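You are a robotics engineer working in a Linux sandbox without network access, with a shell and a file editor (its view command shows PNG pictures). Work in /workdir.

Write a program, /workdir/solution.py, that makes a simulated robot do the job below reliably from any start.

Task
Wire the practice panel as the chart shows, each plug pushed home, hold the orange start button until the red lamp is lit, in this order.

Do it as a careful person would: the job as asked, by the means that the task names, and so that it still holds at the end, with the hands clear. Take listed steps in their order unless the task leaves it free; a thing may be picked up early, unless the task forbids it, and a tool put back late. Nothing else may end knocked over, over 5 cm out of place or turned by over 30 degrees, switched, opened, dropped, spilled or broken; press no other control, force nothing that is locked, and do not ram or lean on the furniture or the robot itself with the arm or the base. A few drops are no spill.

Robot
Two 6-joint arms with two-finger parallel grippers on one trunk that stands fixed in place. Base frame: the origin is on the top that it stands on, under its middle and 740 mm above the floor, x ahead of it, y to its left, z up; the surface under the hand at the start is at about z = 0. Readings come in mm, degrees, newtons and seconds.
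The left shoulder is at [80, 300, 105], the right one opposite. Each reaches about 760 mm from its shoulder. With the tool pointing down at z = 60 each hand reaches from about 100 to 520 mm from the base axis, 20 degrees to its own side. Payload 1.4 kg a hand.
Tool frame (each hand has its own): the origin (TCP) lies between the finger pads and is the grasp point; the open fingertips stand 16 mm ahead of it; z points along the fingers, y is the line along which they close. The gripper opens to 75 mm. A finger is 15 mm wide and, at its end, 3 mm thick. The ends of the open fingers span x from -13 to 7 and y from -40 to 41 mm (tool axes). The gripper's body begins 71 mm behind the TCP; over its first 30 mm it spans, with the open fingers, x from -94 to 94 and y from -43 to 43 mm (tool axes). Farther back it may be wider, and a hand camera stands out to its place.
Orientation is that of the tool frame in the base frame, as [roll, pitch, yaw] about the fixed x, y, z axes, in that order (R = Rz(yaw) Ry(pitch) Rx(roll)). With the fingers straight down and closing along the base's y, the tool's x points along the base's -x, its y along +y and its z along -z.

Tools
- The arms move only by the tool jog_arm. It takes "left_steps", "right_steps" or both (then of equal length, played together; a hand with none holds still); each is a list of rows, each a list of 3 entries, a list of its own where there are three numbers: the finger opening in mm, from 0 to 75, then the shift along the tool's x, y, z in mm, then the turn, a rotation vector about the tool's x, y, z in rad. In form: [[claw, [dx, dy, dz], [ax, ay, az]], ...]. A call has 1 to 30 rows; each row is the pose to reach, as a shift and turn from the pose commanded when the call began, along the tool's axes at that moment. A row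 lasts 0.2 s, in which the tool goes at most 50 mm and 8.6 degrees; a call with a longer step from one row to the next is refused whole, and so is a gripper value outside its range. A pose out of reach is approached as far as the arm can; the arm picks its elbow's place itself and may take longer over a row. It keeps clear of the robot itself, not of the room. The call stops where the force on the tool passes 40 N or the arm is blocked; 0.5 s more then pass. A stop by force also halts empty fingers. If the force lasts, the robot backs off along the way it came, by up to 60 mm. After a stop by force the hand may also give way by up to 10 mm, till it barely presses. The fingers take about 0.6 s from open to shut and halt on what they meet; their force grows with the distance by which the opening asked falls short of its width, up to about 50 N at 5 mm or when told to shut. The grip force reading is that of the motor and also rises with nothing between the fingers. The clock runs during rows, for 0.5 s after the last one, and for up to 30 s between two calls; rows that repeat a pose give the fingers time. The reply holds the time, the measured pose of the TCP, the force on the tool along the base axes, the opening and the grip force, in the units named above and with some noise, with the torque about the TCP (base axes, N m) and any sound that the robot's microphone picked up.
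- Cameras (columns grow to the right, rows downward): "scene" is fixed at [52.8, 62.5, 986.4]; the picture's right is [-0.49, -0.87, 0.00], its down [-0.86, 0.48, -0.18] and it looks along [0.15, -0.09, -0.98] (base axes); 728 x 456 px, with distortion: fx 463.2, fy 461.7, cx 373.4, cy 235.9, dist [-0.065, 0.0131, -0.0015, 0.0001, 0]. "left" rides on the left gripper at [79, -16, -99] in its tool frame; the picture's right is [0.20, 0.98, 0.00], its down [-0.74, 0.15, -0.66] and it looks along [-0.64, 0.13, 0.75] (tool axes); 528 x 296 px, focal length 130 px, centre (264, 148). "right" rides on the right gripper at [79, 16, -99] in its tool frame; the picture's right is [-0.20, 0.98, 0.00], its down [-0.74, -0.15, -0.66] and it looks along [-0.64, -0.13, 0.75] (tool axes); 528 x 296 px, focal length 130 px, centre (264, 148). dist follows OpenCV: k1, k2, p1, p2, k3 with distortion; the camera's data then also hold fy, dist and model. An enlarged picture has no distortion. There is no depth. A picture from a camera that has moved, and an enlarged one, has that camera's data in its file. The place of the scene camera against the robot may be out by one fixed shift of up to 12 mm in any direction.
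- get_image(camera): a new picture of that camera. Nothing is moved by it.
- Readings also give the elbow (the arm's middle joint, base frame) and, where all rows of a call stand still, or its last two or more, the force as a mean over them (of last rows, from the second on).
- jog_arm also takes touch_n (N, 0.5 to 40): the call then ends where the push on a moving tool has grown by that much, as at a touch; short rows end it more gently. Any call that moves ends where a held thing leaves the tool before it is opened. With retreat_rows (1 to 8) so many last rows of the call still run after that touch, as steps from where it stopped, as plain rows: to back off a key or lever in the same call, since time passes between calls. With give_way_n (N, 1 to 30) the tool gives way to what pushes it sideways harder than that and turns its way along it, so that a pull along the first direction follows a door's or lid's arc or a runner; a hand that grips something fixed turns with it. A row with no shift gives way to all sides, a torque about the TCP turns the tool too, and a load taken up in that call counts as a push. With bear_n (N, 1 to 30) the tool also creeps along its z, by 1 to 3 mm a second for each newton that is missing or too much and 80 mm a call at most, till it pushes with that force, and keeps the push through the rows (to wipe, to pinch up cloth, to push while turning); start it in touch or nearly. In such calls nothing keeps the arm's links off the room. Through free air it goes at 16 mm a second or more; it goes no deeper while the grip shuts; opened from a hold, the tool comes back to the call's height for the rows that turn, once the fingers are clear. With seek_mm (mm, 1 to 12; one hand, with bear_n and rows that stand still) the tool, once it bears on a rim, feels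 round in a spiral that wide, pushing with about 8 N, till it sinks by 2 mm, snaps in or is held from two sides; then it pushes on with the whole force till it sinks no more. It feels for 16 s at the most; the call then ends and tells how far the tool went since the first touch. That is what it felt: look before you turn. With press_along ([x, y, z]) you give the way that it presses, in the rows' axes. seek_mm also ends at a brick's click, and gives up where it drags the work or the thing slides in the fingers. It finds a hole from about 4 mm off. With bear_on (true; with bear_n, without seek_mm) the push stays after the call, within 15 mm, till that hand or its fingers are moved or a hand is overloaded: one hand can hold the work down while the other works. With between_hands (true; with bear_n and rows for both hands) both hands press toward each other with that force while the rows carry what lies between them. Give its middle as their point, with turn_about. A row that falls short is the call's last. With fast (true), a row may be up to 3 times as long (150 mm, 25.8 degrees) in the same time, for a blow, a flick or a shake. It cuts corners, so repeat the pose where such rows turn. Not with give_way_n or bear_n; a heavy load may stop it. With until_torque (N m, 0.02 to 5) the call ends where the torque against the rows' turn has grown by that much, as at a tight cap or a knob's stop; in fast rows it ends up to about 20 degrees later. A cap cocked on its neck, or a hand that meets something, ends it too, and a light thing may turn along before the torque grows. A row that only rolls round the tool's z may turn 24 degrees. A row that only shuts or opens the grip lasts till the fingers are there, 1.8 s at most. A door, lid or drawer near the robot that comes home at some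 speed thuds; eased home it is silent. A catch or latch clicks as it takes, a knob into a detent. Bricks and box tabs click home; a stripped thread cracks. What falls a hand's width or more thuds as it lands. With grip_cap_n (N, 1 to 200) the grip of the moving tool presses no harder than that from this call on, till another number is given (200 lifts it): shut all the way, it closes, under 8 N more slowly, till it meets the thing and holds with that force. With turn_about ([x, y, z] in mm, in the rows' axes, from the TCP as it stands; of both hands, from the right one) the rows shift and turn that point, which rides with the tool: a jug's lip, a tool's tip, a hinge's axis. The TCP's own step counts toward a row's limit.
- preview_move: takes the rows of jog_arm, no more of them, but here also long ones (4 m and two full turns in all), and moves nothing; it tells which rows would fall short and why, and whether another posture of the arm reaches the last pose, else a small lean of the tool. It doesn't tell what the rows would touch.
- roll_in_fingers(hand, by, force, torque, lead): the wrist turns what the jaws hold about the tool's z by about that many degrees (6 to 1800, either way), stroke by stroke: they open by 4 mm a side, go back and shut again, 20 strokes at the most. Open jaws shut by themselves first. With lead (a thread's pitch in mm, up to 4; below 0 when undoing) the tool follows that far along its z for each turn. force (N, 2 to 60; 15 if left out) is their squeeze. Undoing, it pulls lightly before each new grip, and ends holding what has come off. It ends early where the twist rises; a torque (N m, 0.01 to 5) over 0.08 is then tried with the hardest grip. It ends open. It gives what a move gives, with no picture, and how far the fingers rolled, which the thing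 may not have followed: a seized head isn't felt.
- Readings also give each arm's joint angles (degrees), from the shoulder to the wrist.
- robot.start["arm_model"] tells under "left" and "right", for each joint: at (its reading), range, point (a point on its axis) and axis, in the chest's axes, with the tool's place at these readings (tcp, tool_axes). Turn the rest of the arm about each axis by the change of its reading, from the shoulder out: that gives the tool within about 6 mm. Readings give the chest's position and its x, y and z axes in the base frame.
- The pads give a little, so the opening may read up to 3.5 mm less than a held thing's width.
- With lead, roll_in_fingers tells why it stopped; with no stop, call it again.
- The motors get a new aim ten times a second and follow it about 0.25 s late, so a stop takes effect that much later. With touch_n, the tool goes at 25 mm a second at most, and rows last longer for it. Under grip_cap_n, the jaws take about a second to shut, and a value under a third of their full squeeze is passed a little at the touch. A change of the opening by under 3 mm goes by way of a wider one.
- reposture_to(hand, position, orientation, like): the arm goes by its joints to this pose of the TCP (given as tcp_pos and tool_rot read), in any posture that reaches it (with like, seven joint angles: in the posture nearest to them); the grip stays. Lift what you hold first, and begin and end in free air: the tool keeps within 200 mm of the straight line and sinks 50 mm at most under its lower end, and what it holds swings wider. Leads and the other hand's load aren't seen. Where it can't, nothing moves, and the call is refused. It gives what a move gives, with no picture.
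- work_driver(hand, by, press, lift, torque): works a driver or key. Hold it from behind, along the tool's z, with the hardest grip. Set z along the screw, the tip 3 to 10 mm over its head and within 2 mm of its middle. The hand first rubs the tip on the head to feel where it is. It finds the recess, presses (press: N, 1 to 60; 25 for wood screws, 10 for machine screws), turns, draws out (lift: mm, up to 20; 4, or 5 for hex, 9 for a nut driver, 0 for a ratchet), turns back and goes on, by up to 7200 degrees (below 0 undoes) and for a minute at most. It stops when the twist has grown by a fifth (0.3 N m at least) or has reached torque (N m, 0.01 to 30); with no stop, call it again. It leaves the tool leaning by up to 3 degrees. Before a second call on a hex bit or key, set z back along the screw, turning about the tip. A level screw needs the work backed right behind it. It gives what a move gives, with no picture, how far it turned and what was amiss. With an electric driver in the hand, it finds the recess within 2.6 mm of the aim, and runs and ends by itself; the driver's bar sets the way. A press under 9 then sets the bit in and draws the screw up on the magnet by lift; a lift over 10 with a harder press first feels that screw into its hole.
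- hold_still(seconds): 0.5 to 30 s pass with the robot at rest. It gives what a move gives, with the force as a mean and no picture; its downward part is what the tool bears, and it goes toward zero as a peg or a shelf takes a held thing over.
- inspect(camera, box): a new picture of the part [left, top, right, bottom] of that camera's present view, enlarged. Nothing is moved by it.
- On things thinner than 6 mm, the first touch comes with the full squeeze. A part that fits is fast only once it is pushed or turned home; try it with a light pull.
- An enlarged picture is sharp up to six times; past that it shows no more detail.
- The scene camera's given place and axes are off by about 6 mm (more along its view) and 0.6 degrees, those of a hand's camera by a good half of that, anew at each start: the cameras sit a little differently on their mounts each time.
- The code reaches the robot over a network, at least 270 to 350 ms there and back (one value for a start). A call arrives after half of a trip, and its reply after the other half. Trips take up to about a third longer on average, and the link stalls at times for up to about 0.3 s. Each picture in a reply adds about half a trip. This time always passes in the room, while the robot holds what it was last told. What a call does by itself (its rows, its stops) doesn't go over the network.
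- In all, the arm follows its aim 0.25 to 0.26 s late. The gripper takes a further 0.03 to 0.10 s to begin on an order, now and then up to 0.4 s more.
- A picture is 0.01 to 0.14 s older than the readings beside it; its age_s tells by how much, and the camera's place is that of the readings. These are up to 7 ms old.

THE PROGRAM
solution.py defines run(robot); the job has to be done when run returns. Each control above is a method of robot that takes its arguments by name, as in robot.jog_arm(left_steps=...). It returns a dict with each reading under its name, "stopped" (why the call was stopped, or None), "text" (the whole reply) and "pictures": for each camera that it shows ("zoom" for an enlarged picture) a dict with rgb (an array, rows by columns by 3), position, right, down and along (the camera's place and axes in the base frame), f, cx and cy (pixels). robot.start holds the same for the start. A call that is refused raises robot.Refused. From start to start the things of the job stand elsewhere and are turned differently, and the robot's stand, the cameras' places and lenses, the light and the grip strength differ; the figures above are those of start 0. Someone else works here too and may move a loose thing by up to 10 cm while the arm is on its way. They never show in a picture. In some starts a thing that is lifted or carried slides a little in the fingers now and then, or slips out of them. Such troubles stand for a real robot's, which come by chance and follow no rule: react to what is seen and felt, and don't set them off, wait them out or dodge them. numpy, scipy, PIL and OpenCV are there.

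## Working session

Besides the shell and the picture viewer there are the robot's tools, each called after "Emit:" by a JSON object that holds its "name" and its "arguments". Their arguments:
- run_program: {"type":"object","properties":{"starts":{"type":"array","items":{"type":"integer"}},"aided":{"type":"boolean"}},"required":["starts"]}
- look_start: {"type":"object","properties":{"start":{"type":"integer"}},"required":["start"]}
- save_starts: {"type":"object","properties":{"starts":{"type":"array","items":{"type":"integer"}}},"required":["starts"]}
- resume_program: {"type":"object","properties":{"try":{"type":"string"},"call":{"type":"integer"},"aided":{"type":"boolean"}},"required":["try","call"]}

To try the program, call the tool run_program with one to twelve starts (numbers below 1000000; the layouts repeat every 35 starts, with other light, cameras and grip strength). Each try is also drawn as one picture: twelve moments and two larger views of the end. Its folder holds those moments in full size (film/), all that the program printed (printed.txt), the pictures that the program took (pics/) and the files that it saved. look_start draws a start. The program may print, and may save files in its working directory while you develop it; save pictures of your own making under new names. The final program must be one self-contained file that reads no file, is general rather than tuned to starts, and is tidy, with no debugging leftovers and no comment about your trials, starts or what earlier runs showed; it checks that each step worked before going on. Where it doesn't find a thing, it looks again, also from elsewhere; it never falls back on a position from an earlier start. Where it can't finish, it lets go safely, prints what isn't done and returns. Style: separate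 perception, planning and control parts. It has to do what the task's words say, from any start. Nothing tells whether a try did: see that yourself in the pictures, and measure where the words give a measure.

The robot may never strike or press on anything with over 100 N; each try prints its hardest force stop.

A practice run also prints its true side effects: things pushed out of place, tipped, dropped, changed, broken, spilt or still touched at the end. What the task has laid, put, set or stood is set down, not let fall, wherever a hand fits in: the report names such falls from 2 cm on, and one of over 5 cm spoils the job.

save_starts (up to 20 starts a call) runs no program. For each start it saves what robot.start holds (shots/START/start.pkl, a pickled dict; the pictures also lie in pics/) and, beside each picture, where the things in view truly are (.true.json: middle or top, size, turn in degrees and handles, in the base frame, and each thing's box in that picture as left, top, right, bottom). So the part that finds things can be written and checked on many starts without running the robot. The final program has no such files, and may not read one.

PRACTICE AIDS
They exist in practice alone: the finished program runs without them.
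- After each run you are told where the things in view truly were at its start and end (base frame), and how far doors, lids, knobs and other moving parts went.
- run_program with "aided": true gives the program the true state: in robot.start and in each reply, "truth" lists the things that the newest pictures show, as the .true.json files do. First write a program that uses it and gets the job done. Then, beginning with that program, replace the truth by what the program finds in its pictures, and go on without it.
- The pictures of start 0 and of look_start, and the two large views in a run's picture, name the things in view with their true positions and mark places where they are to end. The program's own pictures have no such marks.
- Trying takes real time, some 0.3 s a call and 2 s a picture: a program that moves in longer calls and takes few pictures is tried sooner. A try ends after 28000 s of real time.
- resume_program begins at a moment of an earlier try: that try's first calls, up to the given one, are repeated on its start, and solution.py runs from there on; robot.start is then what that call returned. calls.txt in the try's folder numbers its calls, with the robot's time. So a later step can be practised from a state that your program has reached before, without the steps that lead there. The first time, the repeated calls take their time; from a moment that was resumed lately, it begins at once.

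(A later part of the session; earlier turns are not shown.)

```bash
cd /workdir && cat parts/g_control.py parts/h_skills.py
```

```text
# ======================================================================================================
# Control
# ======================================================================================================


class Setback(Exception):
    """A step did not work."""


class Rig:
    """Passes calls on to the robot, and keeps its latest readings and the sounds it has heard."""

    def __init__(self, robot):
        self.robot, self.start, self.readings, self.sounds = robot, robot.start, dict(robot.start), []

    def call(self, control, **arguments):
        try:
            reply = getattr(self.robot, control)(**arguments)
        except self.robot.Refused as refusal:
            raise Setback(f'{control} was refused: {refusal}')
        self.readings.update(reply)
        self.sounds += [line for line in reply['text'].splitlines() if line.startswith('heard')]
        return reply

    def heard(self, sound, since):
        return any(sound in line for line in self.sounds[since:])

    def picture(self, camera, whole=None, points=None):
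        """A new picture, enlarged to the given points as far as the whole view has them."""
        if points is None:
            return self.call('get_image', camera=camera)['pictures'][camera]
        pixels = np.clip(whole.project(points), 0, whole.size)
        size = whole.size * np.clip((np.ptp(pixels, axis=0) / whole.size).max(), 1 / 6, 0.98)
        corner = np.clip((pixels.min(0) + pixels.max(0) - size) / 2, 0, whole.size - size)
        box = [int(round(value)) for value in (*corner, *(corner + size))]
        return self.call('inspect', camera=camera, box=box)['pictures']['zoom']


def eased(effort):
    """Rising shares of a move, a row each, that start and end gently and do at most one unit of effort."""
    for count in range(2, 999):
        speeds = np.minimum(1, np.minimum(np.arange(1, count + 1) / 2.5, np.arange(count, 0, -1) ** 1.5 / 6))
        if speeds.sum() >= effort:
            return np.cumsum(speeds) / speeds.sum()


class Arm:
    """One arm. It moves in joint space, with the motors' aim ahead of the joints by their friction.

    The friction is in degrees of such a lead, the stiffness in N mm to the degree."""

    FRICTION = np.array([0.2, 0.5, 0.42, 0.42, 0.35, 0.3])
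    STIFFNESS = np.radians([80, 80, 80, 10, 10, 10]) * 1000
    ROW_MM, ROW_DEGREES, ROWS = 36.0, 7.0, 30

    def __init__(self, rig, name, robot_pose):
        self.rig, self.name = rig, name
        self.first_picture = rig.start['pictures'][name]
        self.kinematics = Kinematics(rig.start['arm_model'][name], np.array(rig.start['chest position']))
        self.model = ArmModel(self.kinematics, robot_pose, inv(self.read_tool(rig.start)) @ camera_pose(self.first_picture))
        self.lead, self.opening = np.zeros(6), float(np.clip(self.gap, 0, 75))

    def read_tool(self, readings):
        angles, position = (readings[f'{self.name}_{key}'] for key in ('tool_rot', 'tcp_pos'))
        return pose(Rotation.from_euler('xyz', angles, degrees=True).as_matrix(), position)

    @property
    def q(self):
        return self.kinematics.solve(self.read_tool(self.rig.readings))[0]

    @property
    def unloaded(self):
        """The joint angles that the arm would go to if it pressed on nothing."""
        return self.q + self.lead - self.lead.clip(-self.FRICTION, self.FRICTION)

    @property
    def tool(self):
        return self.model.tool(self.q)

    @property
    def camera(self):
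        return self.tool @ self.model.seat

    @property
    def gap(self):
        return self.rig.readings[f'{self.name}_finger_gap']

    def look(self, points=None):
        picture = self.rig.picture(self.name, View(self.first_picture, self.camera, (0, 0)), points)
        return View(picture, self.camera, self.model.doubt)

    def look_at_hand(self, points):
        """A view of points of the tool's frame, posed in that frame."""
        return View(self.rig.picture(self.name, View(self.first_picture, self.model.seat, (0, 0)), points), self.model.seat, (0, 0))

    def jog(self, changes, **options):
        rows = [[self.opening, change[:3, 3].tolist(), np.radians(rotvec(change[:3, :3])).tolist()] for change in changes]
        return self.rig.call('jog_arm', **{f'{self.name}_steps': rows}, **options)

    def set_fingers(self, opening, **options):
        self.opening = float(opening)
        self.jog([IDENTITY] * 3, **options)

    def move(self, waypoints, pace=1.0, pressing=False, **options):
        """Go through joint angles. Tells whether a force stopped the arm."""
        corners = np.r_[[self.unloaded], np.clip(waypoints, *(self.kinematics.limits + [0.6, -0.6]).T)]
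        path = np.concatenate([np.linspace(a, b, 2 + int(np.abs(b - a).max()))[1:] for a, b in zip(corners, corners[1:])])
        leads, turned_at = [self.lead.clip(-self.FRICTION, self.FRICTION)], corners[0]
        for q in path:
            going = np.abs(q - turned_at) > 0.04
            leads.append(np.where(going, np.sign(q - turned_at), leads[-1] / self.FRICTION).clip(-1, 1) * self.FRICTION)
            turned_at = np.where(going, q, turned_at)
        aims = np.r_[corners[:1], path] + leads
        tools = self.kinematics.forward(aims)
        changes = change_between(tools[:-1], tools[1:])
        efforts = np.maximum(length(changes[:, :3]) / self.ROW_DEGREES, length(changes[:, 3:]) / self.ROW_MM) / pace
        done = np.r_[0, np.cumsum(efforts + 1e-9)]
        shares = np.r_[0, eased(done[-1]), 1]
        rows = self.kinematics.forward(np.stack([np.interp(shares * done[-1], done, aim) for aim in aims.T], 1))
        for first in range(1, len(rows), self.ROWS):
            if self.jog(inv(rows[first - 1]) @ rows[first:first + self.ROWS], **options)['stopped']:
                self.lead = np.zeros(6)
                return True
        self.lead = aims[-1] - self.q
        if not pressing:
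            slid = np.abs(self.q - corners[0]) > 0.12
            self.lead = np.where(slid & (np.abs(leads[-1]) >= self.FRICTION), leads[-1], self.lead.clip(-self.FRICTION, self.FRICTION))
        return False

    def glide(self, goal, pace=0.4, **options):
        """Move the tool along a straight line. Tells whether a force stopped it."""
        start = self.model.tool(self.unloaded)
        change = change_between(start, goal)
        shares = np.linspace(0, 1, 2 + int(length(change) / 8))[1:]
        q, margin = self.model.solve(np.array([nudged(start, share * change) for share in shares]))
        if margin[-1] < -2.5:
            raise Setback(f'the {self.name} arm cannot reach its goal')
        return self.move(q, pace, **options)

    def settle(self, goal, point, tolerance, tries=3):
        """Glide until a point of the tool is where the goal pose has it."""
        for _ in range(tries):
            if self.glide(goal):
                raise Setback(f'the {self.name} hand met something')
            if length(apply(self.tool, point) - apply(goal, point)) < tolerance:
                break

    def bear(self, goal, point, force, pace=0.12):
        """Go to a pose close by, with the aim so far beyond it that a point of the tool presses down with a force."""
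        q = self.model.solve(goal)[0]
        sinks = apply(goal, point)[2] - apply(self.model.tool(q + np.eye(6)), point)[:, 2]
        return self.move([q + force * np.degrees(sinks) / self.STIFFNESS], pace, pressing=True)
# ======================================================================================================
# Skills: what one arm does by sight
# ======================================================================================================


class Worker:
    """An arm with its planner and its camera.

    held is the pose of the plug in its fingers, and angle what the way it got there says about its grip angle.
    far_end is where the lead's other plug is, and anchor the same if that one is seated."""

    def __init__(self, room, arm, other):
        self.room, self.arm, self.planner = room, arm, Planner(room, arm, other)
        self.colour = self.held = self.angle = self.anchor = self.far_end = None
        self.seats = []

    def travel(self, goal, opening=None):
        """Go to a tool pose by a free route."""
        arm, loaded = self.arm, self.held is not None
        arm.opening, arm.model.fix = arm.opening if opening is None else opening, IDENTITY
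        for _ in range(2):
            route = self.planner.route(arm.model.solve(goal)[0], max(arm.gap, arm.opening), self.held, self.anchor if loaded else None)
            if route is None:
                raise Setback(f'the {arm.name} arm has no free route')
            if arm.move(route, 0.7 if loaded else 1.0):
                raise Setback(f'the {arm.name} arm met something on its way')
            if length(arm.tool[:3, 3] - goal[:3, 3]) < 15:
                return
        raise Setback(f'the {arm.name} arm fell short')

    def lift(self, height):
        """Raise the tool straight up, as far as the arm can."""
        for rise in (height, height / 2, height / 4):
            with suppress(Setback):
                return self.arm.glide(shifted(self.arm.tool, rise * UP))

    def rest(self, opening=LOOK_OPENING):
        for choice in self.planner.rests()[:4]:
            try:
                return self.travel(choice.tool, opening)
            except Setback:
                self.lift(30)
        raise Setback(f'the {self.arm.name} arm cannot draw back')

    # --- Seeing ---

    def sight_fingers(self):
        """Learn where the camera sits on the hand from the open fingers, until two pictures agree on it."""
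        arm = self.arm
        if len(self.seats) < 2 or np.sort(length(np.array(self.seats) - arm.model.seat[:3, 3]))[1] > 0.7:
            seat = find_camera_seat(arm.look_at_hand(cube(FINGER_MARK * [1, 0, 0.7], [1, 60, 22])), arm.gap)
            if seat is not None:
                self.seats.append(seat[:3, 3])
                arm.model.seat = pose(seat[:3, :3], np.median(self.seats, 0))

    def sight_panel(self, points):
        """Look, and learn from the panel where the hand truly is. Gives the view, or None without the panel."""
        view = self.arm.look(points)
        if not locate_on_panel(view):
            return None
        self.arm.model.learn(self.arm.q, view.pose)
        return view

    def calibrate(self):
        """Learn the camera's seat and the arm's errors from several views of the fingers and the panel."""
        self.sight_fingers()
        for choice in self.planner.unlike(self.planner.outlooks(PANEL_TOP * UP, [130.0, 190.0], 45), 9):
            with suppress(Setback):
                self.travel(choice.tool, WIDE_OPEN)
                self.sight_fingers()
                self.sight_panel(cube(PANEL_TOP * UP, [115, 180, 0]))
            if len(self.arm.model.sightings) >= 4:
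                break

    def sight_lying(self, plug, radius):
        """The lying plug that is nearest to where one was, and the other plugs in view."""
        middle = apply(plug, PLUG_MIDDLE)
        for wider in (1, 1.6):
            view = self.arm.look(disc(middle, wider * radius))
            ignored = unlikely_pixels(view, self.room)
            found = {colour: find_lying_plugs(view, colour, ignored) for colour in LEAD_COLOURS}
            if found[self.colour]:
                found[self.colour].sort(key=lambda sighting: length(sighting.middle - middle))
                return found[self.colour].pop(0).pose, [sighting.pose for sighting in sum(found.values(), [])]
        raise Setback(f'no {self.colour} plug lies under the {self.arm.name} hand')

    def sight_standing(self, socket):
        """How far a plug stands out of a socket, looked at from several sides; None if the socket is empty."""
        middle = top_of(socket) + 15 * UP
        for choice in self.planner.unlike(self.planner.outlooks(middle, [110.0, 150.0], 25, (25, 40)), 3):
            self.travel(choice.tool, WIDE_OPEN)
            view = self.sight_panel(cube(middle, [45, 45, 20]))
            rise = view and find_standing_plug(view, self.colour, socket)
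            if rise is not None:
                return rise
        return None

    def check_grip(self):
        if not HELD_GAPS[0] < self.arm.gap < HELD_GAPS[1]:
            self.held = None
            raise Setback(f'the {self.colour} plug is not in the fingers')

    def sight_held(self, view=None):
        """See how the plug lies in the fingers."""
        self.check_grip()
        view = view or self.arm.look_at_hand(cube(PINCH + [12, 0, 10], [36, 12, 30]))
        view.pose = self.arm.model.seat
        sighting = find_held_plug(view, self.colour, self.held, self.angle)
        if sighting:
            self.held = sighting.pose
            if abs(grip_angle(self.held) - self.angle) > 8:
                self.angle = grip_angle(self.held)
        return sighting

    def sight_socket(self, socket):
        """Where the held pin's tip is from the top of a socket, by one picture of both."""
        top, fingers = top_of(socket), apply(self.arm.tool, cube(PINCH, 10))
        view = self.sight_panel(np.r_[disc(top, 52), fingers])
        if view is None and not self.sight_panel(np.r_[disc(top, 130), fingers]):
            raise Setback(f'the {self.arm.name} camera does not make out the panel around socket {socket}')
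        self.sight_held(view)
        return apply(self.arm.tool @ self.held, PIN_TIP) - top

    # --- Picking up and laying down ---

    def choose_grasp(self, plug, others):
        choices = self.planner.grasps(plug, others)
        if not choices:
            raise Setback(f'the {self.arm.name} hand cannot take the {self.colour} plug where it lies')
        return min(choices[:40], key=lambda c: c.cost + length(change_between(self.arm.tool, c.tool)[:3]) / 30)

    def approach(self, plug, grasp):
        """Come close over a lying plug, following it by sight. Gives its pose and the grasp."""
        for _ in range(4):
            self.travel(shifted(grasp.tool, 70 * grasp.way), PICK_OPENING)
            before, (plug, others) = grasp, self.sight_lying(plug, 130)
            grasp = self.choose_grasp(plug, others)
            if length(change_between(before.tool, grasp.tool)) < 45:
                self.arm.settle(shifted(grasp.tool, 24 * grasp.way), PINCH, 3)
                before, (plug, others) = grasp, self.sight_lying(plug, 55)
                grasp = self.choose_grasp(plug, others)
                if length(change_between(before.tool, grasp.tool)) < 20:
                    return plug, grasp
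        raise Setback(f'the {self.colour} plug does not lie still')

    def grip(self, angle):
        self.arm.set_fingers(0, grip_cap_n=200)
        self.held, self.angle = held_plug(angle), angle
        self.check_grip()

    def let_go(self):
        self.arm.set_fingers(RELEASE_OPENING)
        self.held = None
        self.lift(60)

    def pick(self, plug, grasp):
        """Set the fingertips on the ground to both sides of a lying plug, grip it and lift it."""
        arm = self.arm
        plug, grasp = self.approach(plug, grasp)
        arm.settle(shifted(grasp.tool, 13 * grasp.way), PINCH, 1.5)
        arm.glide(shifted(grasp.tool, -2 * grasp.way), 0.15, pressing=True)
        arm.bear(shifted(grasp.tool, -2 * UP), SHUT_TIPS, 2.5)
        self.grip(grip_angle(inv(arm.tool) @ plug))
        arm.glide(shifted(arm.tool, 40 * grasp.way))
        self.sight_held()

    def lay_down(self, berth):
        self.travel(shifted(berth.tool, 50 * UP))
        self.arm.glide(shifted(berth.tool, -2 * UP), 0.2, pressing=True)
        self.let_go()

    # --- Turning the plug in the fingers ---

    def pivot(self, toward):
        """Turn the plug in a light grip by leading its pin against the panel's wall until it lies flat on it."""
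        arm = self.arm
        choices = self.planner.pivots(self.held, [arm.tool[:3, 3], toward], self.far_end, self.anchor)
        if not choices:
            raise Setback('there is no place to turn the plug')
        end, way = choices[0].tool, choices[0].way
        start = self.planner.pivot_start(self.held, end, way)
        self.travel(shifted(start, 45 * UP))
        self.check_grip()
        arm.settle(start, PINCH, 2)
        arm.set_fingers(0, grip_cap_n=2)
        try:
            beyond, apart = 8.0, np.inf
            for _ in range(5):
                arm.glide(shifted(end, -beyond * way), 0.1, pressing=True)
                before, apart = apart, (apply(arm.tool, PINCH) - apply(end, PINCH)) @ way
                if apart < -1 or before - apart < 0.6:
                    break
                beyond += min(2.5 + 1.2 * apart, 6)
            pressed = arm.tool
            arm.glide(shifted(pressed, -4 * way), pressing=True)
        finally:
            arm.set_fingers(0, grip_cap_n=200)
        self.angle = grip_angle(inv(pressed) @ frame(-UP, way, UP))
        self.held = held_plug(self.angle, grip_place(self.held)[0] - 1, 2.5)
        arm.glide(shifted(arm.tool, 12 * way))
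        self.lift(50)
        self.sight_held()

    def straighten(self, toward):
        """Bring the plug nearly in line with the fingers."""
        for _ in range(5):
            if GRIP_ANGLES[0] < self.angle < GRIP_ANGLES[1]:
                return
            self.pivot(toward)
        raise Setback(f'the {self.colour} plug does not turn in the fingers')

    # --- Plugging in ---

    def upright(self):
        """The tool's rotation in which the held plug points straight down."""
        return turn_onto((self.arm.tool @ self.held)[:3, 2], -UP) @ self.arm.tool[:3, :3]

    def line_up(self, socket, unseen):
        """Bring the pin's tip just over the socket's hole. The tip is taken to be off by unseen from where it seems."""
        arm = self.arm
        for step in range(7):
            off = self.sight_socket(socket) + unseen
            lean, tip = angle_between((arm.tool @ self.held)[:3, 2], -UP), apply(self.held, PIN_TIP)
            if off[2] < -2:
                self.lift(20)
            elif length(off[:2]) < 0.7 + 0.15 * step and off[2] < 6 and lean < 4:
                return
            else:
                height = 8 if off[2] > 14 else 3.5
                R = self.upright() if height > 5 or lean > 3 else arm.tool[:3, :3]
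                arm.settle(placed(R, tip, top_of(socket) + height * UP - unseen), tip, 0.1 + 0.12 * height)

    def push_home(self, socket):
        """Push a plug whose pin is in the socket until it snaps in. Tells whether it is home."""
        arm, rig, front = self.arm, self.arm.rig, self.held[:3, 3]
        home, since = placed(self.upright(), front, top_of(socket)), len(rig.sounds)
        for force in (12, 20, 27):
            if arm.bear(home, front, force) or rig.heard('snap', since):
                break
        arm.bear(home, front, 2, 0.3)
        return self.sight_socket(socket)[2] + PIN_LENGTH < (4 if rig.heard('snap', since) else 1)

    def plug_in(self, socket):
        """Lead the pin into the socket and push it home. Tells whether that worked.

        A pin that lands on the socket's ring shows how far it truly is from the camera. One that binds in the
        hole leans, so the grip angle is then tried to either side."""
        arm, unseen, other_angles = self.arm, np.zeros(3), self.angle + np.array([7, -7, 0, 0])
        for _ in range(4):
            self.line_up(socket, unseen)
            arm.bear(shifted(arm.tool, -11 * UP), apply(self.held, PIN_TIP), 3, 0.08)
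            off = self.sight_socket(socket)
            if off[2] + unseen[2] < -2.2 and length(off[:2] + unseen[:2]) < 4.5:
                if self.push_home(socket):
                    return True
                self.angle, other_angles = other_angles[0], other_angles[1:]
            else:
                ray = unit(top_of(socket) + off - arm.camera[:3, 3])
                unseen = ray * np.clip(-(off[2] + 0.3) / ray[2], -5, 5)
            self.lift(25)
        return False

    def insert(self, socket):
        """Put the held plug into a socket, from one side after another, and let go of it."""
        tried = []
        for _ in range(3):
            self.straighten(top_of(socket))
            choices = self.planner.insertions(self.held, socket, self.anchor)
            if not choices:
                raise Setback(f'the {self.arm.name} hand cannot reach socket {socket}')
            tried.append(min(choices, key=lambda c: c.cost + 5 * sum(length(change_between(c.tool, t)[:3]) < 45 for t in tried)).tool)
            try:
                self.travel(shifted(tried[-1], (PIN_LENGTH + 30) * UP))
                if self.plug_in(socket):
                    self.room.seated[socket] = self.colour
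                    return self.let_go()
            except Setback:
                self.check_grip()
                self.lift(30)
        raise Setback(f'the {self.colour} plug does not go into socket {socket}')

    def reseat(self, socket, rise):
        """Take hold of a plug that stands out of its socket, and push it home."""
        choices = self.planner.insertions(held_plug(BEST_GRIP_ANGLE), socket)
        if not choices:
            raise Setback(f'the {self.arm.name} hand cannot reach socket {socket}')
        self.travel(shifted(choices[0].tool, 70 * UP), PICK_OPENING)
        try:
            for height in (35, rise):
                self.sight_panel(disc(top_of(socket), 70))
                self.arm.settle(shifted(choices[0].tool, height * UP), PINCH, 1.2)
            self.grip(BEST_GRIP_ANGLE)
            self.sight_socket(socket)
            if not self.push_home(socket):
                raise Setback(f'the {self.colour} plug does not snap into socket {socket}')
            self.room.seated[socket] = self.colour
        finally:
            self.let_go()

    # --- Pressing the button ---

    def hold_start(self, press):
        """Hold START down until the RUN lamp is seen to light. Tells whether it did."""
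        arm, around = self.arm, disc((top_of('START') + top_of('RUN')) / 2, 85)
        self.travel(shifted(press.tool, 70 * UP), 0)
        for height in (20, 4):
            self.sight_panel(around)
            arm.settle(shifted(press.tool, height * UP), SHUT_TIPS, 1.5)
        try:
            view = self.sight_panel(around)
            if view is None:
                raise Setback(f'the {arm.name} camera does not make out the button')
            unlit = lamp_glow(view)
            for force in (5, 5, 9, 9, 14, 14):
                arm.bear(shifted(press.tool, -BUTTON_TRAVEL * UP), SHUT_TIPS, force)
                arm.rig.call('hold_still', seconds=2)
                if is_lit(lamp_glow(self.sight_panel(around) or arm.look(around)), unlit):
                    return True
            return False
        finally:
            self.lift(70)
```

```bash
cd /workdir && cat parts/i_job.py dev/hooks.py dev/x1.py dev/x2.py dev/u2.py dev/show.py
```

```text
# ======================================================================================================
# The job
# ======================================================================================================

SIDES = ('left', 'right')
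SCENE_DOUBT, HAND_DOUBT = (0.7, 12.0), (4.0, 20.0)
SEARCH_SPOTS = [(-30, 240), (-30, -240), (-150, 90), (-150, -90), (0, 0), (140, 130), (140, -130), (-170, 260), (-170, -260),
                (-40, 380), (-40, -400), (130, 330), (130, -330), (-170, 400), (-170, -420)]
MOST_SETBACKS = 18


@dataclass
class Step:
    """A plan for one plug: a worker takes it, and plugs it in or lays it where the plugger can take it."""
    cost: float
    worker: Worker
    plugger: Worker
    plug: np.ndarray
    grasp: Choice
    socket: str


class Job:
    def __init__(self, robot):
        self.rig, self.workers, self.wiring, self.lamp_lit = Rig(robot), [], None, False
        self.room = self.scene = None
        self.doubtful, self.sounds_heeded = set(), 0
        self.last_seen, self.failed_steps, self.setbacks = {}, [], []

    # --- Getting to know the place ---

    def find_robot_pose(self):
        """The robot's pose in the panel's frame. If no camera finds the panel, the arms are drawn up."""
        for _ in range(4):
            for camera, doubt in zip(('scene', *SIDES), (SCENE_DOUBT, HAND_DOUBT, HAND_DOUBT)):
                picture = self.rig.picture(camera)
                place = find_panel(View(picture, camera_pose(picture), doubt))
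                if place is not None:
                    return inv(place)
            for arm in (Arm(self.rig, name, IDENTITY) for name in SIDES):
                arm.move([arm.q + [0, -12, 0, 0, 0, 0]], 0.5)
        raise Setback('the panel was not found')

    def look_down(self, points):
        """An enlarged view from the scene camera."""
        return View(self.rig.picture('scene', self.scene, points), self.scene.pose, SCENE_DOUBT)

    def outlooks(self, target, stand_off, count):
        """Hand-camera poses over a target, for the arm that gets there best: the worker and the choices."""
        options = [(worker, worker.planner.outlooks(target, stand_off, 35)) for worker in self.workers]
        worker, choices = min(options, key=lambda option: option[1][0].cost if option[1] else np.inf)
        return worker, worker.planner.unlike(choices, count)

    def note_chart(self, view):
        place, wiring = read_chart(view)
        self.room.chart = place if self.room.chart is None else self.room.chart
        self.wiring = self.wiring or wiring

    def study_chart(self):
        """Read the chart with the scene camera, or else with the hands' cameras from several places."""
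        for attempt in range(3):
            if self.room.chart is None:
                sheet = cube(np.mean(CHART_ZONE, 0), np.ptp(CHART_ZONE, axis=0) / 2)
            else:
                sheet = apply(self.room.chart, [on_chart(x, y) for x in (-100, 100) for y in (-170, 170)])
            self.note_chart(self.look_down(sheet))
            for worker in self.workers:
                choices = worker.planner.outlooks(sheet.mean(0), [230.0, 290.0], 40, (55, 70, 85)) if self.wiring is None else []
                for choice in worker.planner.unlike(choices, 3)[attempt:attempt + 1]:
                    with suppress(Setback):
                        worker.travel(choice.tool, WIDE_OPEN)
                        self.note_chart(worker.arm.look(sheet))
                    worker.rest()
            if self.wiring:
                return
        raise Setback('the chart could not be read')

    def survey(self):
        robot_pose, picture = self.find_robot_pose(), self.rig.start['pictures']['scene']
        self.room, self.scene = Room(robot_pose[:3, 3]), View(picture, robot_pose @ camera_pose(picture), SCENE_DOUBT)
        locate_on_panel(self.scene)
        self.note_chart(self.scene)
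        left, right = (Arm(self.rig, name, robot_pose) for name in SIDES)
        self.workers = [Worker(self.room, left, right), Worker(self.room, right, left)]
        for worker in self.workers:
            worker.rest(WIDE_OPEN)
        for worker in self.workers:
            worker.calibrate()
            worker.rest()
        if self.wiring is None:
            self.study_chart()

    # --- Finding the loose plugs ---

    def loose_plugs(self, views, colour):
        plugs = []
        sightings = sum((find_lying_plugs(view, colour, unlikely_pixels(view, self.room)) for view in views), [])
        for sighting in sorted(sightings, key=lambda s: -s.worth):
            if all(length(sighting.middle - other.middle) > 10 for other in plugs):
                plugs.append(sighting)
        return [sighting.pose for sighting in plugs]

    def search_from_above(self):
        views = [self.look_down(cube(np.array([-20, y, 0]), [230, 250, 0])) for y in (200, -200)]
        found = {colour: self.loose_plugs(views, colour) for colour in self.open_leads()}
        self.last_seen.update({colour: plugs for colour, plugs in found.items() if plugs})
        return found

    def search_by_hand(self, colour):
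        """Look over the table with the hands' cameras, beginning near where the lead was last."""
        known = [plug[:3, 3] for plug in self.last_seen.get(colour, [])] + [top_of(socket) for socket in self.wiring[colour]]
        spots = np.c_[SEARCH_SPOTS, np.zeros(len(SEARCH_SPOTS))]
        for spot in sorted(spots, key=lambda spot: length(spot - known).min() + length(spot - known[0]) / 2):
            worker, choices = self.outlooks(spot, [130.0, 180.0], 3)
            for choice in choices[self.setbacks.count(colour) % max(len(choices), 1):][:1]:
                plugs = []
                with suppress(Setback):
                    worker.travel(choice.tool, WIDE_OPEN)
                    plugs = self.loose_plugs([worker.arm.look(disc(spot, 120))], colour)
                worker.rest()
                if plugs:
                    self.last_seen[colour] = plugs
                    return plugs
        return []

    # --- Wiring ---

    def open_sockets(self, colour):
        return [socket for socket in self.wiring[colour] if socket not in self.room.seated]

    def open_leads(self):
        """The leads that are still to be wired, those farthest from the robot first."""
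        return sorted(filter(self.open_sockets, self.wiring), key=lambda colour: -sum(SOCKETS[s][0] for s in self.wiring[colour]))

    def anchor(self, colour):
        return next((top_of(socket) + BOOT_END * UP for socket in self.wiring[colour] if socket in self.room.seated), None)

    def far_end(self, colour, plug, plugs):
        ends = [self.anchor(colour)] + [apply(other, [0, 0, -BOOT_END]) for other in plugs if other is not plug]
        return next((end for end in ends if end is not None), plug[:3, 3])

    def choose_step(self, colour, plugs, others):
        """The cheapest way to get one of the plugs into a socket without dragging the lead's other end far."""
        steps = []
        reaches = {(plugger, socket): plugger.planner.insertions(held_plug(BEST_GRIP_ANGLE), socket, self.anchor(colour))[:1]
                   for plugger in self.workers for socket in self.open_sockets(colour)}
        for worker, plug in product(self.workers, plugs):
            failed = sum(who is worker and length(where - plug[:3, 3]) < 12 for who, where in self.failed_steps)
            grasps = worker.planner.grasps(plug, [other for other in others if other is not plug])
            for (plugger, socket), insertions in reaches.items():
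                if grasps and insertions:
                    drag = max(length(self.far_end(colour, plug, plugs) - top_of(socket)) - 120, 0) / 30
                    cost = grasps[0].cost + insertions[0].cost + drag + 8 * failed + 12 * (plugger is not worker)
                    steps.append(Step(cost, worker, plugger, plug, grasps[0], socket))
        return min(steps, key=lambda step: step.cost, default=None)

    def hand_over(self, worker, taker, near, others=()):
        """Lay the held plug on the table where the taker can take it well."""
        def cost(berth):
            grasps = taker.planner.grasps(frame(berth.way, UP, np.r_[(berth.tool @ worker.held)[:2, 3], PLUG_RADIUS]))
            return berth.cost + (grasps[0].cost if grasps else 50)
        berths = worker.planner.berths(worker.held, near, others, worker.anchor)
        if not berths:
            raise Setback(f'there is no place to lay the {worker.colour} plug down')
        worker.lay_down(min(berths[:60:2], key=cost))

    def free_hand(self, worker, others=()):
        """Leave a hand empty and out of the way, whatever it was doing."""
        if worker.held is not None:
            with suppress(Setback):
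                self.hand_over(worker, worker, worker.arm.tool[:3, 3], others)
        if worker.arm.opening < RELEASE_OPENING:
            worker.let_go()
        worker.rest()

    def wire_one(self, colour):
        """Get one more plug of a lead into its socket, or at least to a better place."""
        found = self.search_from_above()
        others = sum(found.values(), [])
        plugs = found[colour]
        step = self.choose_step(colour, plugs, others)
        if step is None or self.setbacks[-2:] == [colour] * 2:
            plugs = self.search_by_hand(colour) or plugs
            step = self.choose_step(colour, plugs, [])
        if step is None:
            self.doubtful.update(self.open_sockets(colour) if not plugs else [])
            raise Setback(f'no {colour} plug lies where a hand can take it' if plugs else f'no loose {colour} plug was found')
        worker = step.worker
        worker.colour, worker.anchor, worker.far_end = colour, self.anchor(colour), self.far_end(colour, step.plug, plugs)
        others = [other for other in others if length(other[:3, 3] - step.plug[:3, 3]) > 12]
        try:
            worker.pick(step.plug, step.grasp)
            if step.plugger is worker:
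                worker.insert(step.socket)
            else:
                self.hand_over(worker, step.plugger, top_of(step.socket), others)
        except Setback:
            self.failed_steps.append((worker, step.plug[:3, 3]))
            if length(worker.arm.tool[:3, 3] - top_of(step.socket)) < 100:
                self.doubtful.add(step.socket)
            raise
        finally:
            self.free_hand(worker, others)

    def check_socket(self, socket):
        """See whether the right plug is home in a socket, and push it home if it stands out."""
        colour = next(colour for colour, pair in self.wiring.items() if socket in pair)
        self.room.seated.pop(socket, None)
        reaches = [(worker, worker.planner.insertions(held_plug(BEST_GRIP_ANGLE), socket)) for worker in self.workers]
        worker = min(reaches, key=lambda reach: reach[1][0].cost if reach[1] else np.inf)[0]
        worker.colour = colour
        try:
            rise = worker.sight_standing(socket)
            if rise is not None and rise > 2.5:
                worker.reseat(socket, rise)
            elif rise is not None:
                self.room.seated[socket] = colour
            self.doubtful.remove(socket)
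        finally:
            self.free_hand(worker)

    def heed_sounds(self):
        """A plug that comes out of its socket pops."""
        if self.rig.heard('pop', self.sounds_heeded):
            self.doubtful.update(self.room.seated)
        self.sounds_heeded = len(self.rig.sounds)

    # --- Starting the circuit ---

    def start_circuit(self):
        presses = [(worker, press) for worker in self.workers for press in
                   worker.planner.unlike(worker.planner.presses(top_of('START'), top_of('RUN')), 2)]
        if not presses:
            raise Setback('no hand reaches the start button')
        worker, press = sorted(presses, key=lambda option: option[1].cost)[self.setbacks.count('button') % len(presses)]
        try:
            self.lamp_lit = worker.hold_start(press)
        finally:
            self.free_hand(worker)
        if not self.lamp_lit:
            self.doubtful.update(self.room.seated)
            raise Setback('the red lamp did not light')

    # --- The whole ---

    def work(self):
        """Do the next thing that is due, until all is done or too much has gone wrong."""
        for _ in range(60):
            self.heed_sounds()
            if self.doubtful:
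                task, action = 'check', partial(self.check_socket, min(self.doubtful))
            elif self.open_leads():
                task = min(self.open_leads(), key=lambda colour: self.setbacks.count(colour) // 4)
                action, self.lamp_lit = partial(self.wire_one, task), False
            elif not self.lamp_lit:
                task, action = 'button', self.start_circuit
            else:
                return
            try:
                action()
            except Setback as setback:
                print(f'Setback: {setback}.')
                self.setbacks.append(task)
                if len(self.setbacks) >= MOST_SETBACKS:
                    return

    def report(self):
        if self.wiring is None:
            return 'Not done: nothing is wired and the start button was not pressed.'
        missing = [f'{colour} plug in {socket}' for colour in self.wiring for socket in self.open_sockets(colour)]
        missing += [] if self.lamp_lit else ['start button held until the red lamp is lit']
        return f"Not done: {', '.join(missing)}." if missing else 'Done: the panel is wired and the red lamp was lit.'


def run(robot):
    job = Job(robot)
    try:
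        job.survey()
        job.work()
    except Setback as setback:
        print(f'Stopped: {setback}.')
    print(job.report())
# dev-only logging hooks
import pickle,time,sys
np.set_printoptions(precision=1,suppress=True,linewidth=200)
G={'n':0,'ws':[]}
def log(*a):
    rig=G.get('rig'); print('[%d %.0fs]'%(G['n'],rig.readings['time'] if rig else 0),*[('%.1f'%x if isinstance(x,(float,np.floating)) else x) for x in a],flush=True)
def setup(job):
    G.update(job=job,rig=job.rig); t=job.rig.start.get('truth')
    if t:
        b=[x for x in t if x['name']=='orange start button']; l=[x for x in t if x['name']=='red run lamp']
        if b and l:
            R=turn(UP,np.float64(l[0]['yaw']+90)); G['W']=inv(pose(R,np.array(b[0]['centre'])*[1,1,0]-R@[48,-25,0]))
def true_poses(c):
    out=[]
    for t in G['rig'].readings.get('truth') or []:
        if t['name']==c+' plug' and 'W' in G:
            a=np.radians(90-t.get('tilt',90)); d=heading(t['yaw']-90.)*np.cos(a)-np.sin(a)*UP; out.append(G['W']@frame(d,UP if a<1.4 else [0,1,0],np.array(t['centre'])+8*d))
    return out
def brief(p): return np.r_[apply(p,[0,0,-8.]),bearing(p[:3,2]),np.degrees(np.arcsin(-p[2,2]))].round().astype(int).tolist()
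def true_plugs(c): return [brief(p) for p in true_poses(c)]
def record(kind,view,w,colour=None):
    room=G['job'].room
    d=dict(kind=kind,n=G['n'],f=view.f,centre=view.centre,pose=view.pose.copy(),doubt=view.doubt,seated=dict(room.seated),chart=room.chart,true={c:true_poses(c) for c in LEAD_COLOURS},colour=colour)
    if w is not None: d.update(arm=w.arm.name,q=w.arm.q,seat=w.arm.model.seat,held=w.held,angle=w.angle,colour=w.colour,gap=w.arm.gap)
    d['rgb']=cv2.imencode('.jpg',view.rgb,[cv2.IMWRITE_JPEG_QUALITY,97,cv2.IMWRITE_JPEG_SAMPLING_FACTOR,cv2.IMWRITE_JPEG_SAMPLING_FACTOR_444])[1]
    with open('views.pkl','ab') as f: pickle.dump(d,f)
def snapshot():
    job=G['job']; d={k:v for k,v in job.__dict__.items() if k not in('rig','workers','failed_steps')}
    d['workers']=[({k:v for k,v in w.__dict__.items() if k not in('room','arm','planner')},dict(w.arm.model.__dict__,kinematics=None),w.arm.lead,w.arm.opening) for w in job.workers]
    d['room']=dict(job.room.__dict__); d['scene']=job.scene.pose; d['W']=G.get('W')
    with open('states.pkl','ab') as f: pickle.dump((G['n'],d),f)
_call=Rig.call
def call(self,control,**a):
    G['rig']=self; r=_call(self,control,**a); G['n']+=1
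    extra=[l.replace('the commanded pose','cp')[:90] for l in r['text'].split('\n') if not l.startswith(('left_','right_','time','chest','stops so far')) and 'joints allow' not in l and control not in('inspect','get_image','hold_still')]
    if extra: log('  !',extra)
    return r
Rig.call=call
def worker_of(arm): return [w for w in G['job'].workers if w.arm is arm][0]
_look=Arm.look
def look(self,points=None):
    v=_look(self,points); f=sys._getframe(1); kind=f.f_code.co_name
    if kind=='sight_panel': kind=f.f_back.f_back.f_code.co_name
    record(kind,v,worker_of(self)); return v
Arm.look=look
_look2=Arm.look_at_hand
def look_at_hand(self,points):
    v=_look2(self,points); record(sys._getframe(1).f_code.co_name,v,worker_of(self)); return v
Arm.look_at_hand=look_at_hand
def wrap(cls,name,after=None,before=None):
    f=getattr(cls,name)
    def g(self,*a,**k):
        if before: before(self,*a,**k)
        r=f(self,*a,**k)
        if after: after(self,r,*a,**k)
        return r
    g.__name__=name; setattr(cls,name,g)
def held_text(h): return 'ang %.1f back %.1f sunk %.1f'%(grip_angle(h),*grip_place(h))
_learn=ArmModel.learn
def learn(self,q,camera):
    d=change_between(self.tool(q),camera@inv(self.seat)); _learn(self,q,camera)
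    if np.abs(d[3:]).max()>4 and len(self.sightings)>3: log('  learn',d)
ArmModel.learn=learn
wrap(Job,'__init__',lambda s,r,*a:setup(s))
wrap(Job,'survey',lambda s,r:[log('CAL',w.arm.name,len(w.arm.model.sightings),w.arm.model.errors,np.array(w.seats).tolist() if len(w.seats)!=2 else w.seats[0]) for w in s.workers])
wrap(Job,'look_down',lambda s,r,*a:record('scene',r,None))
wrap(Job,'heed_sounds',before=lambda s:snapshot())
wrap(Job,'choose_step',lambda s,r,c,plugs,o:log('STEP',c,[brief(p) for p in plugs],'true',true_plugs(c),'->',r and (r.worker.arm.name,r.plugger.arm.name,r.socket,brief(r.plug)[:2],'cost %.1f grasp %.1f angle %.0f'%(r.cost,r.grasp.cost,grip_angle(inv(r.grasp.tool)@r.plug)))))
wrap(Job,'search_by_hand',before=lambda s,c:log('HANDSEARCH',c))
wrap(Job,'study_chart',before=lambda s:log('STUDY CHART'))
wrap(Job,'check_socket',before=lambda s,c:log('CHECK',c))
wrap(Worker,'sight_standing',lambda s,r,*a:log('  standing',a,r))
wrap(Worker,'lay_down',lambda s,r,*a:log('LAID',s.arm.tool[:3,3],true_plugs(s.colour)))
wrap(Worker,'sight_lying',lambda s,r,*a:log('  lying',brief(r[0]),'others',len(r[1]),'true',true_plugs(s.colour)))
def after_held(s,r,*a):
    G['held']='None' if r is None else held_text(r.pose)+' b%.2f p%.2f'%(r.body,r.pin)
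    if not a or a[0] is None: log('  held',G['held'],'prior %.1f'%s.angle,'gap',s.arm.gap)
wrap(Worker,'sight_held',after_held)
def after_socket(s,r,*a):
    est=s.arm.tool@s.held; c=apply(est,[0,0,-8.]); t=min(true_poses(s.colour),key=lambda p:length(p[:3,3]-c),default=None); tx=''
    if t is not None:
        ray=unit(c-s.arm.camera[:3,3]); tx='| along %.1f truelean %.0f'%((c-apply(t,[0,0,-8.]))@ray,angle_between(t[:3,2],-UP))
    log('  socket off',r,'lean',angle_between(est[:3,2],-UP),G['held'],tx)
wrap(Worker,'sight_socket',after_socket)
wrap(Worker,'sight_panel',lambda s,r,*a:r is None and log('  NO PANEL'))
wrap(Worker,'pivot',lambda s,r,*a:log('pivoted',s.arm.tool[:3,3],true_plugs(s.colour)))
wrap(Worker,'insert',lambda s,r,*a:log('INSERTED',a[0],true_plugs(s.colour)))
wrap(Worker,'plug_in',lambda s,r,*a:r or log('PLUG_IN FAILED'))
wrap(Worker,'push_home',lambda s,r,*a:r or log('PUSH FAILED'))
_lit=is_lit
def is_lit(a,b):
    r=_lit(a,b); log('LAMP',np.round(a,2).tolist(),np.round(b,2).tolist(),r); return r
_move=Arm.move
def move(self,waypoints,pace=1.0,pressing=False,**o):
    r=_move(self,waypoints,pace,pressing,**o)
    if pressing: log('  press: lead',self.tool[:3,3]-self.model.tool(self.unloaded)[:3,3],'at',self.tool[:3,3],'F',np.array(self.rig.readings[self.name+'_contact_force']))
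    return r
Arm.move=move
_init=Setback.__init__
def sinit(self,*a): _init(self,*a); log('  (raise)',*a)
Setback.__init__=sinit
exec(open('/workdir/dev/hooks.py').read())
_run=run
def run(robot):
    t=time.process_time(); w=time.time(); _run(robot); log('cpu',time.process_time()-t,'wall',time.time()-w)
import pickle
np.set_printoptions(precision=1,suppress=True,linewidth=200)
def run(robot):
    st=pickle.load(open('/workdir/shots/8/start.pkl','rb'))
    class R: pass
    rig=Rig(robot); rig.start=dict(st)
    arm=Arm(rig,'right',np.eye(4)); rig.readings.update(robot.start)
    def show(r,tag):
        print(tag,'t %.1f'%r['time'],'pos',np.array(r['right_tcp_pos']),'rot',np.array(r['right_tool_rot']),'F',np.array(r['right_contact_force']),'T',np.round(r['right_torque'],2).tolist(),[l[:150] for l in r['text'].split('\n') if not l.startswith(('left_','right_','time','chest','stops so far'))])
    arm.opening=0.
    show(arm.jog([IDENTITY]*3),'start')
    for n in (12,18,24):
        along=arm.tool[:3,:3].T@-UP
        show(arm.jog([IDENTITY]*12,bear_n=n,press_along=along.tolist()),'bear%d'%n)
        arm.look_at_hand(cube(PINCH+[12,0,10],[36,12,30]))
    show(arm.jog([IDENTITY]*3),'end')
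import sys,time,json,pickle,glob,os
from lib import *
from util import load,truth,loadpic
np.set_printoptions(precision=1,suppress=True,linewidth=200)
def true_panel(s):
    t=truth(s%35)
    b=np.array([x for x in t if x['name']=='orange start button'][0]['centre']); l=[x for x in t if x['name']=='red run lamp'][0]
    R=turn(UP,np.float64(l['yaw']+90)); return pose(R,b*[1,1,0]-R@[48,-25,0])
def true_plugs(s,c,things=None):
    W=inv(true_panel(s)); out=[]
    for t in (things or truth(s)):
        if t['name']==c+' plug':
            d=heading(t['yaw']-90.); out.append(W@frame(d,UP,np.array(t['centre'])+8*d))
    return out
def draw(view,plug,im,k=1,col=(255,0,255)):
    pts,nr,names=plug_outline(view,plug)
    for p in view.project(apply(plug,pts)): cv2.circle(im,tuple(np.round((p+0.5)*k-0.5).astype(int).tolist()),0 if k==1 else 1,col,-1)
def loadall(path):
    out=[]
    with open(path,'rb') as f:
        while True:
            try: out.append(pickle.load(f))
            except EOFError: return out
def rundir(p): return sorted(glob.glob('/workdir/runs/%s*'%p))[-1]
def views(p): return loadall(rundir(p)+'/views.pkl')
def mkview(d):
    v=View(dict(rgb=cv2.imdecode(d['rgb'],1),f=d['f'],cx=d['centre'][0]+.5,cy=d['centre'][1]+.5),d['pose'].copy(),(1,1)); v.doubt=d['doubt'].copy(); return v
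def sheet(ims,cols,labels=None,flip=True,W=None,name='v.png'):
    W=W or min(528,1500//cols); H=W*296//528; out=[]
    for i,im in enumerate(ims):
        if flip and im.shape[1]<600: im=im[::-1,::-1]
        s=min(W/im.shape[1],H/im.shape[0]); im=cv2.resize(im,None,fx=s,fy=s,interpolation=cv2.INTER_AREA if s<1 else cv2.INTER_CUBIC)
        o=np.zeros((H,W,3),np.uint8); o[:min(H,im.shape[0]),:min(W,im.shape[1])]=im[:H,:W]
        if labels: cv2.putText(o,str(labels[i]),(3,14),0,0.45,(255,0,255),1)
        out.append(o)
    while len(out)%cols: out.append(out[0]*0)
    cv2.imwrite('/workdir/dev/'+name,np.vstack([np.hstack(out[i:i+cols]) for i in range(0,len(out),cols)])[:,:,::-1])
from u2 import *
V=views(sys.argv[1]); cols=int(sys.argv[2]); a=sys.argv[3]
if ',' in a: w=[int(x) for x in a.split(',') if x]; V=[d for d in V if d['n'] in w]
elif a.isdigit(): V=[d for d in V if int(a)<=d['n']<=int(sys.argv[4])]
else: V=[d for d in V if d['kind']==a][:24]
sheet([mkview(d).rgb for d in V],cols,['%d %s'%(d['n'],d['kind']) for d in V])
```

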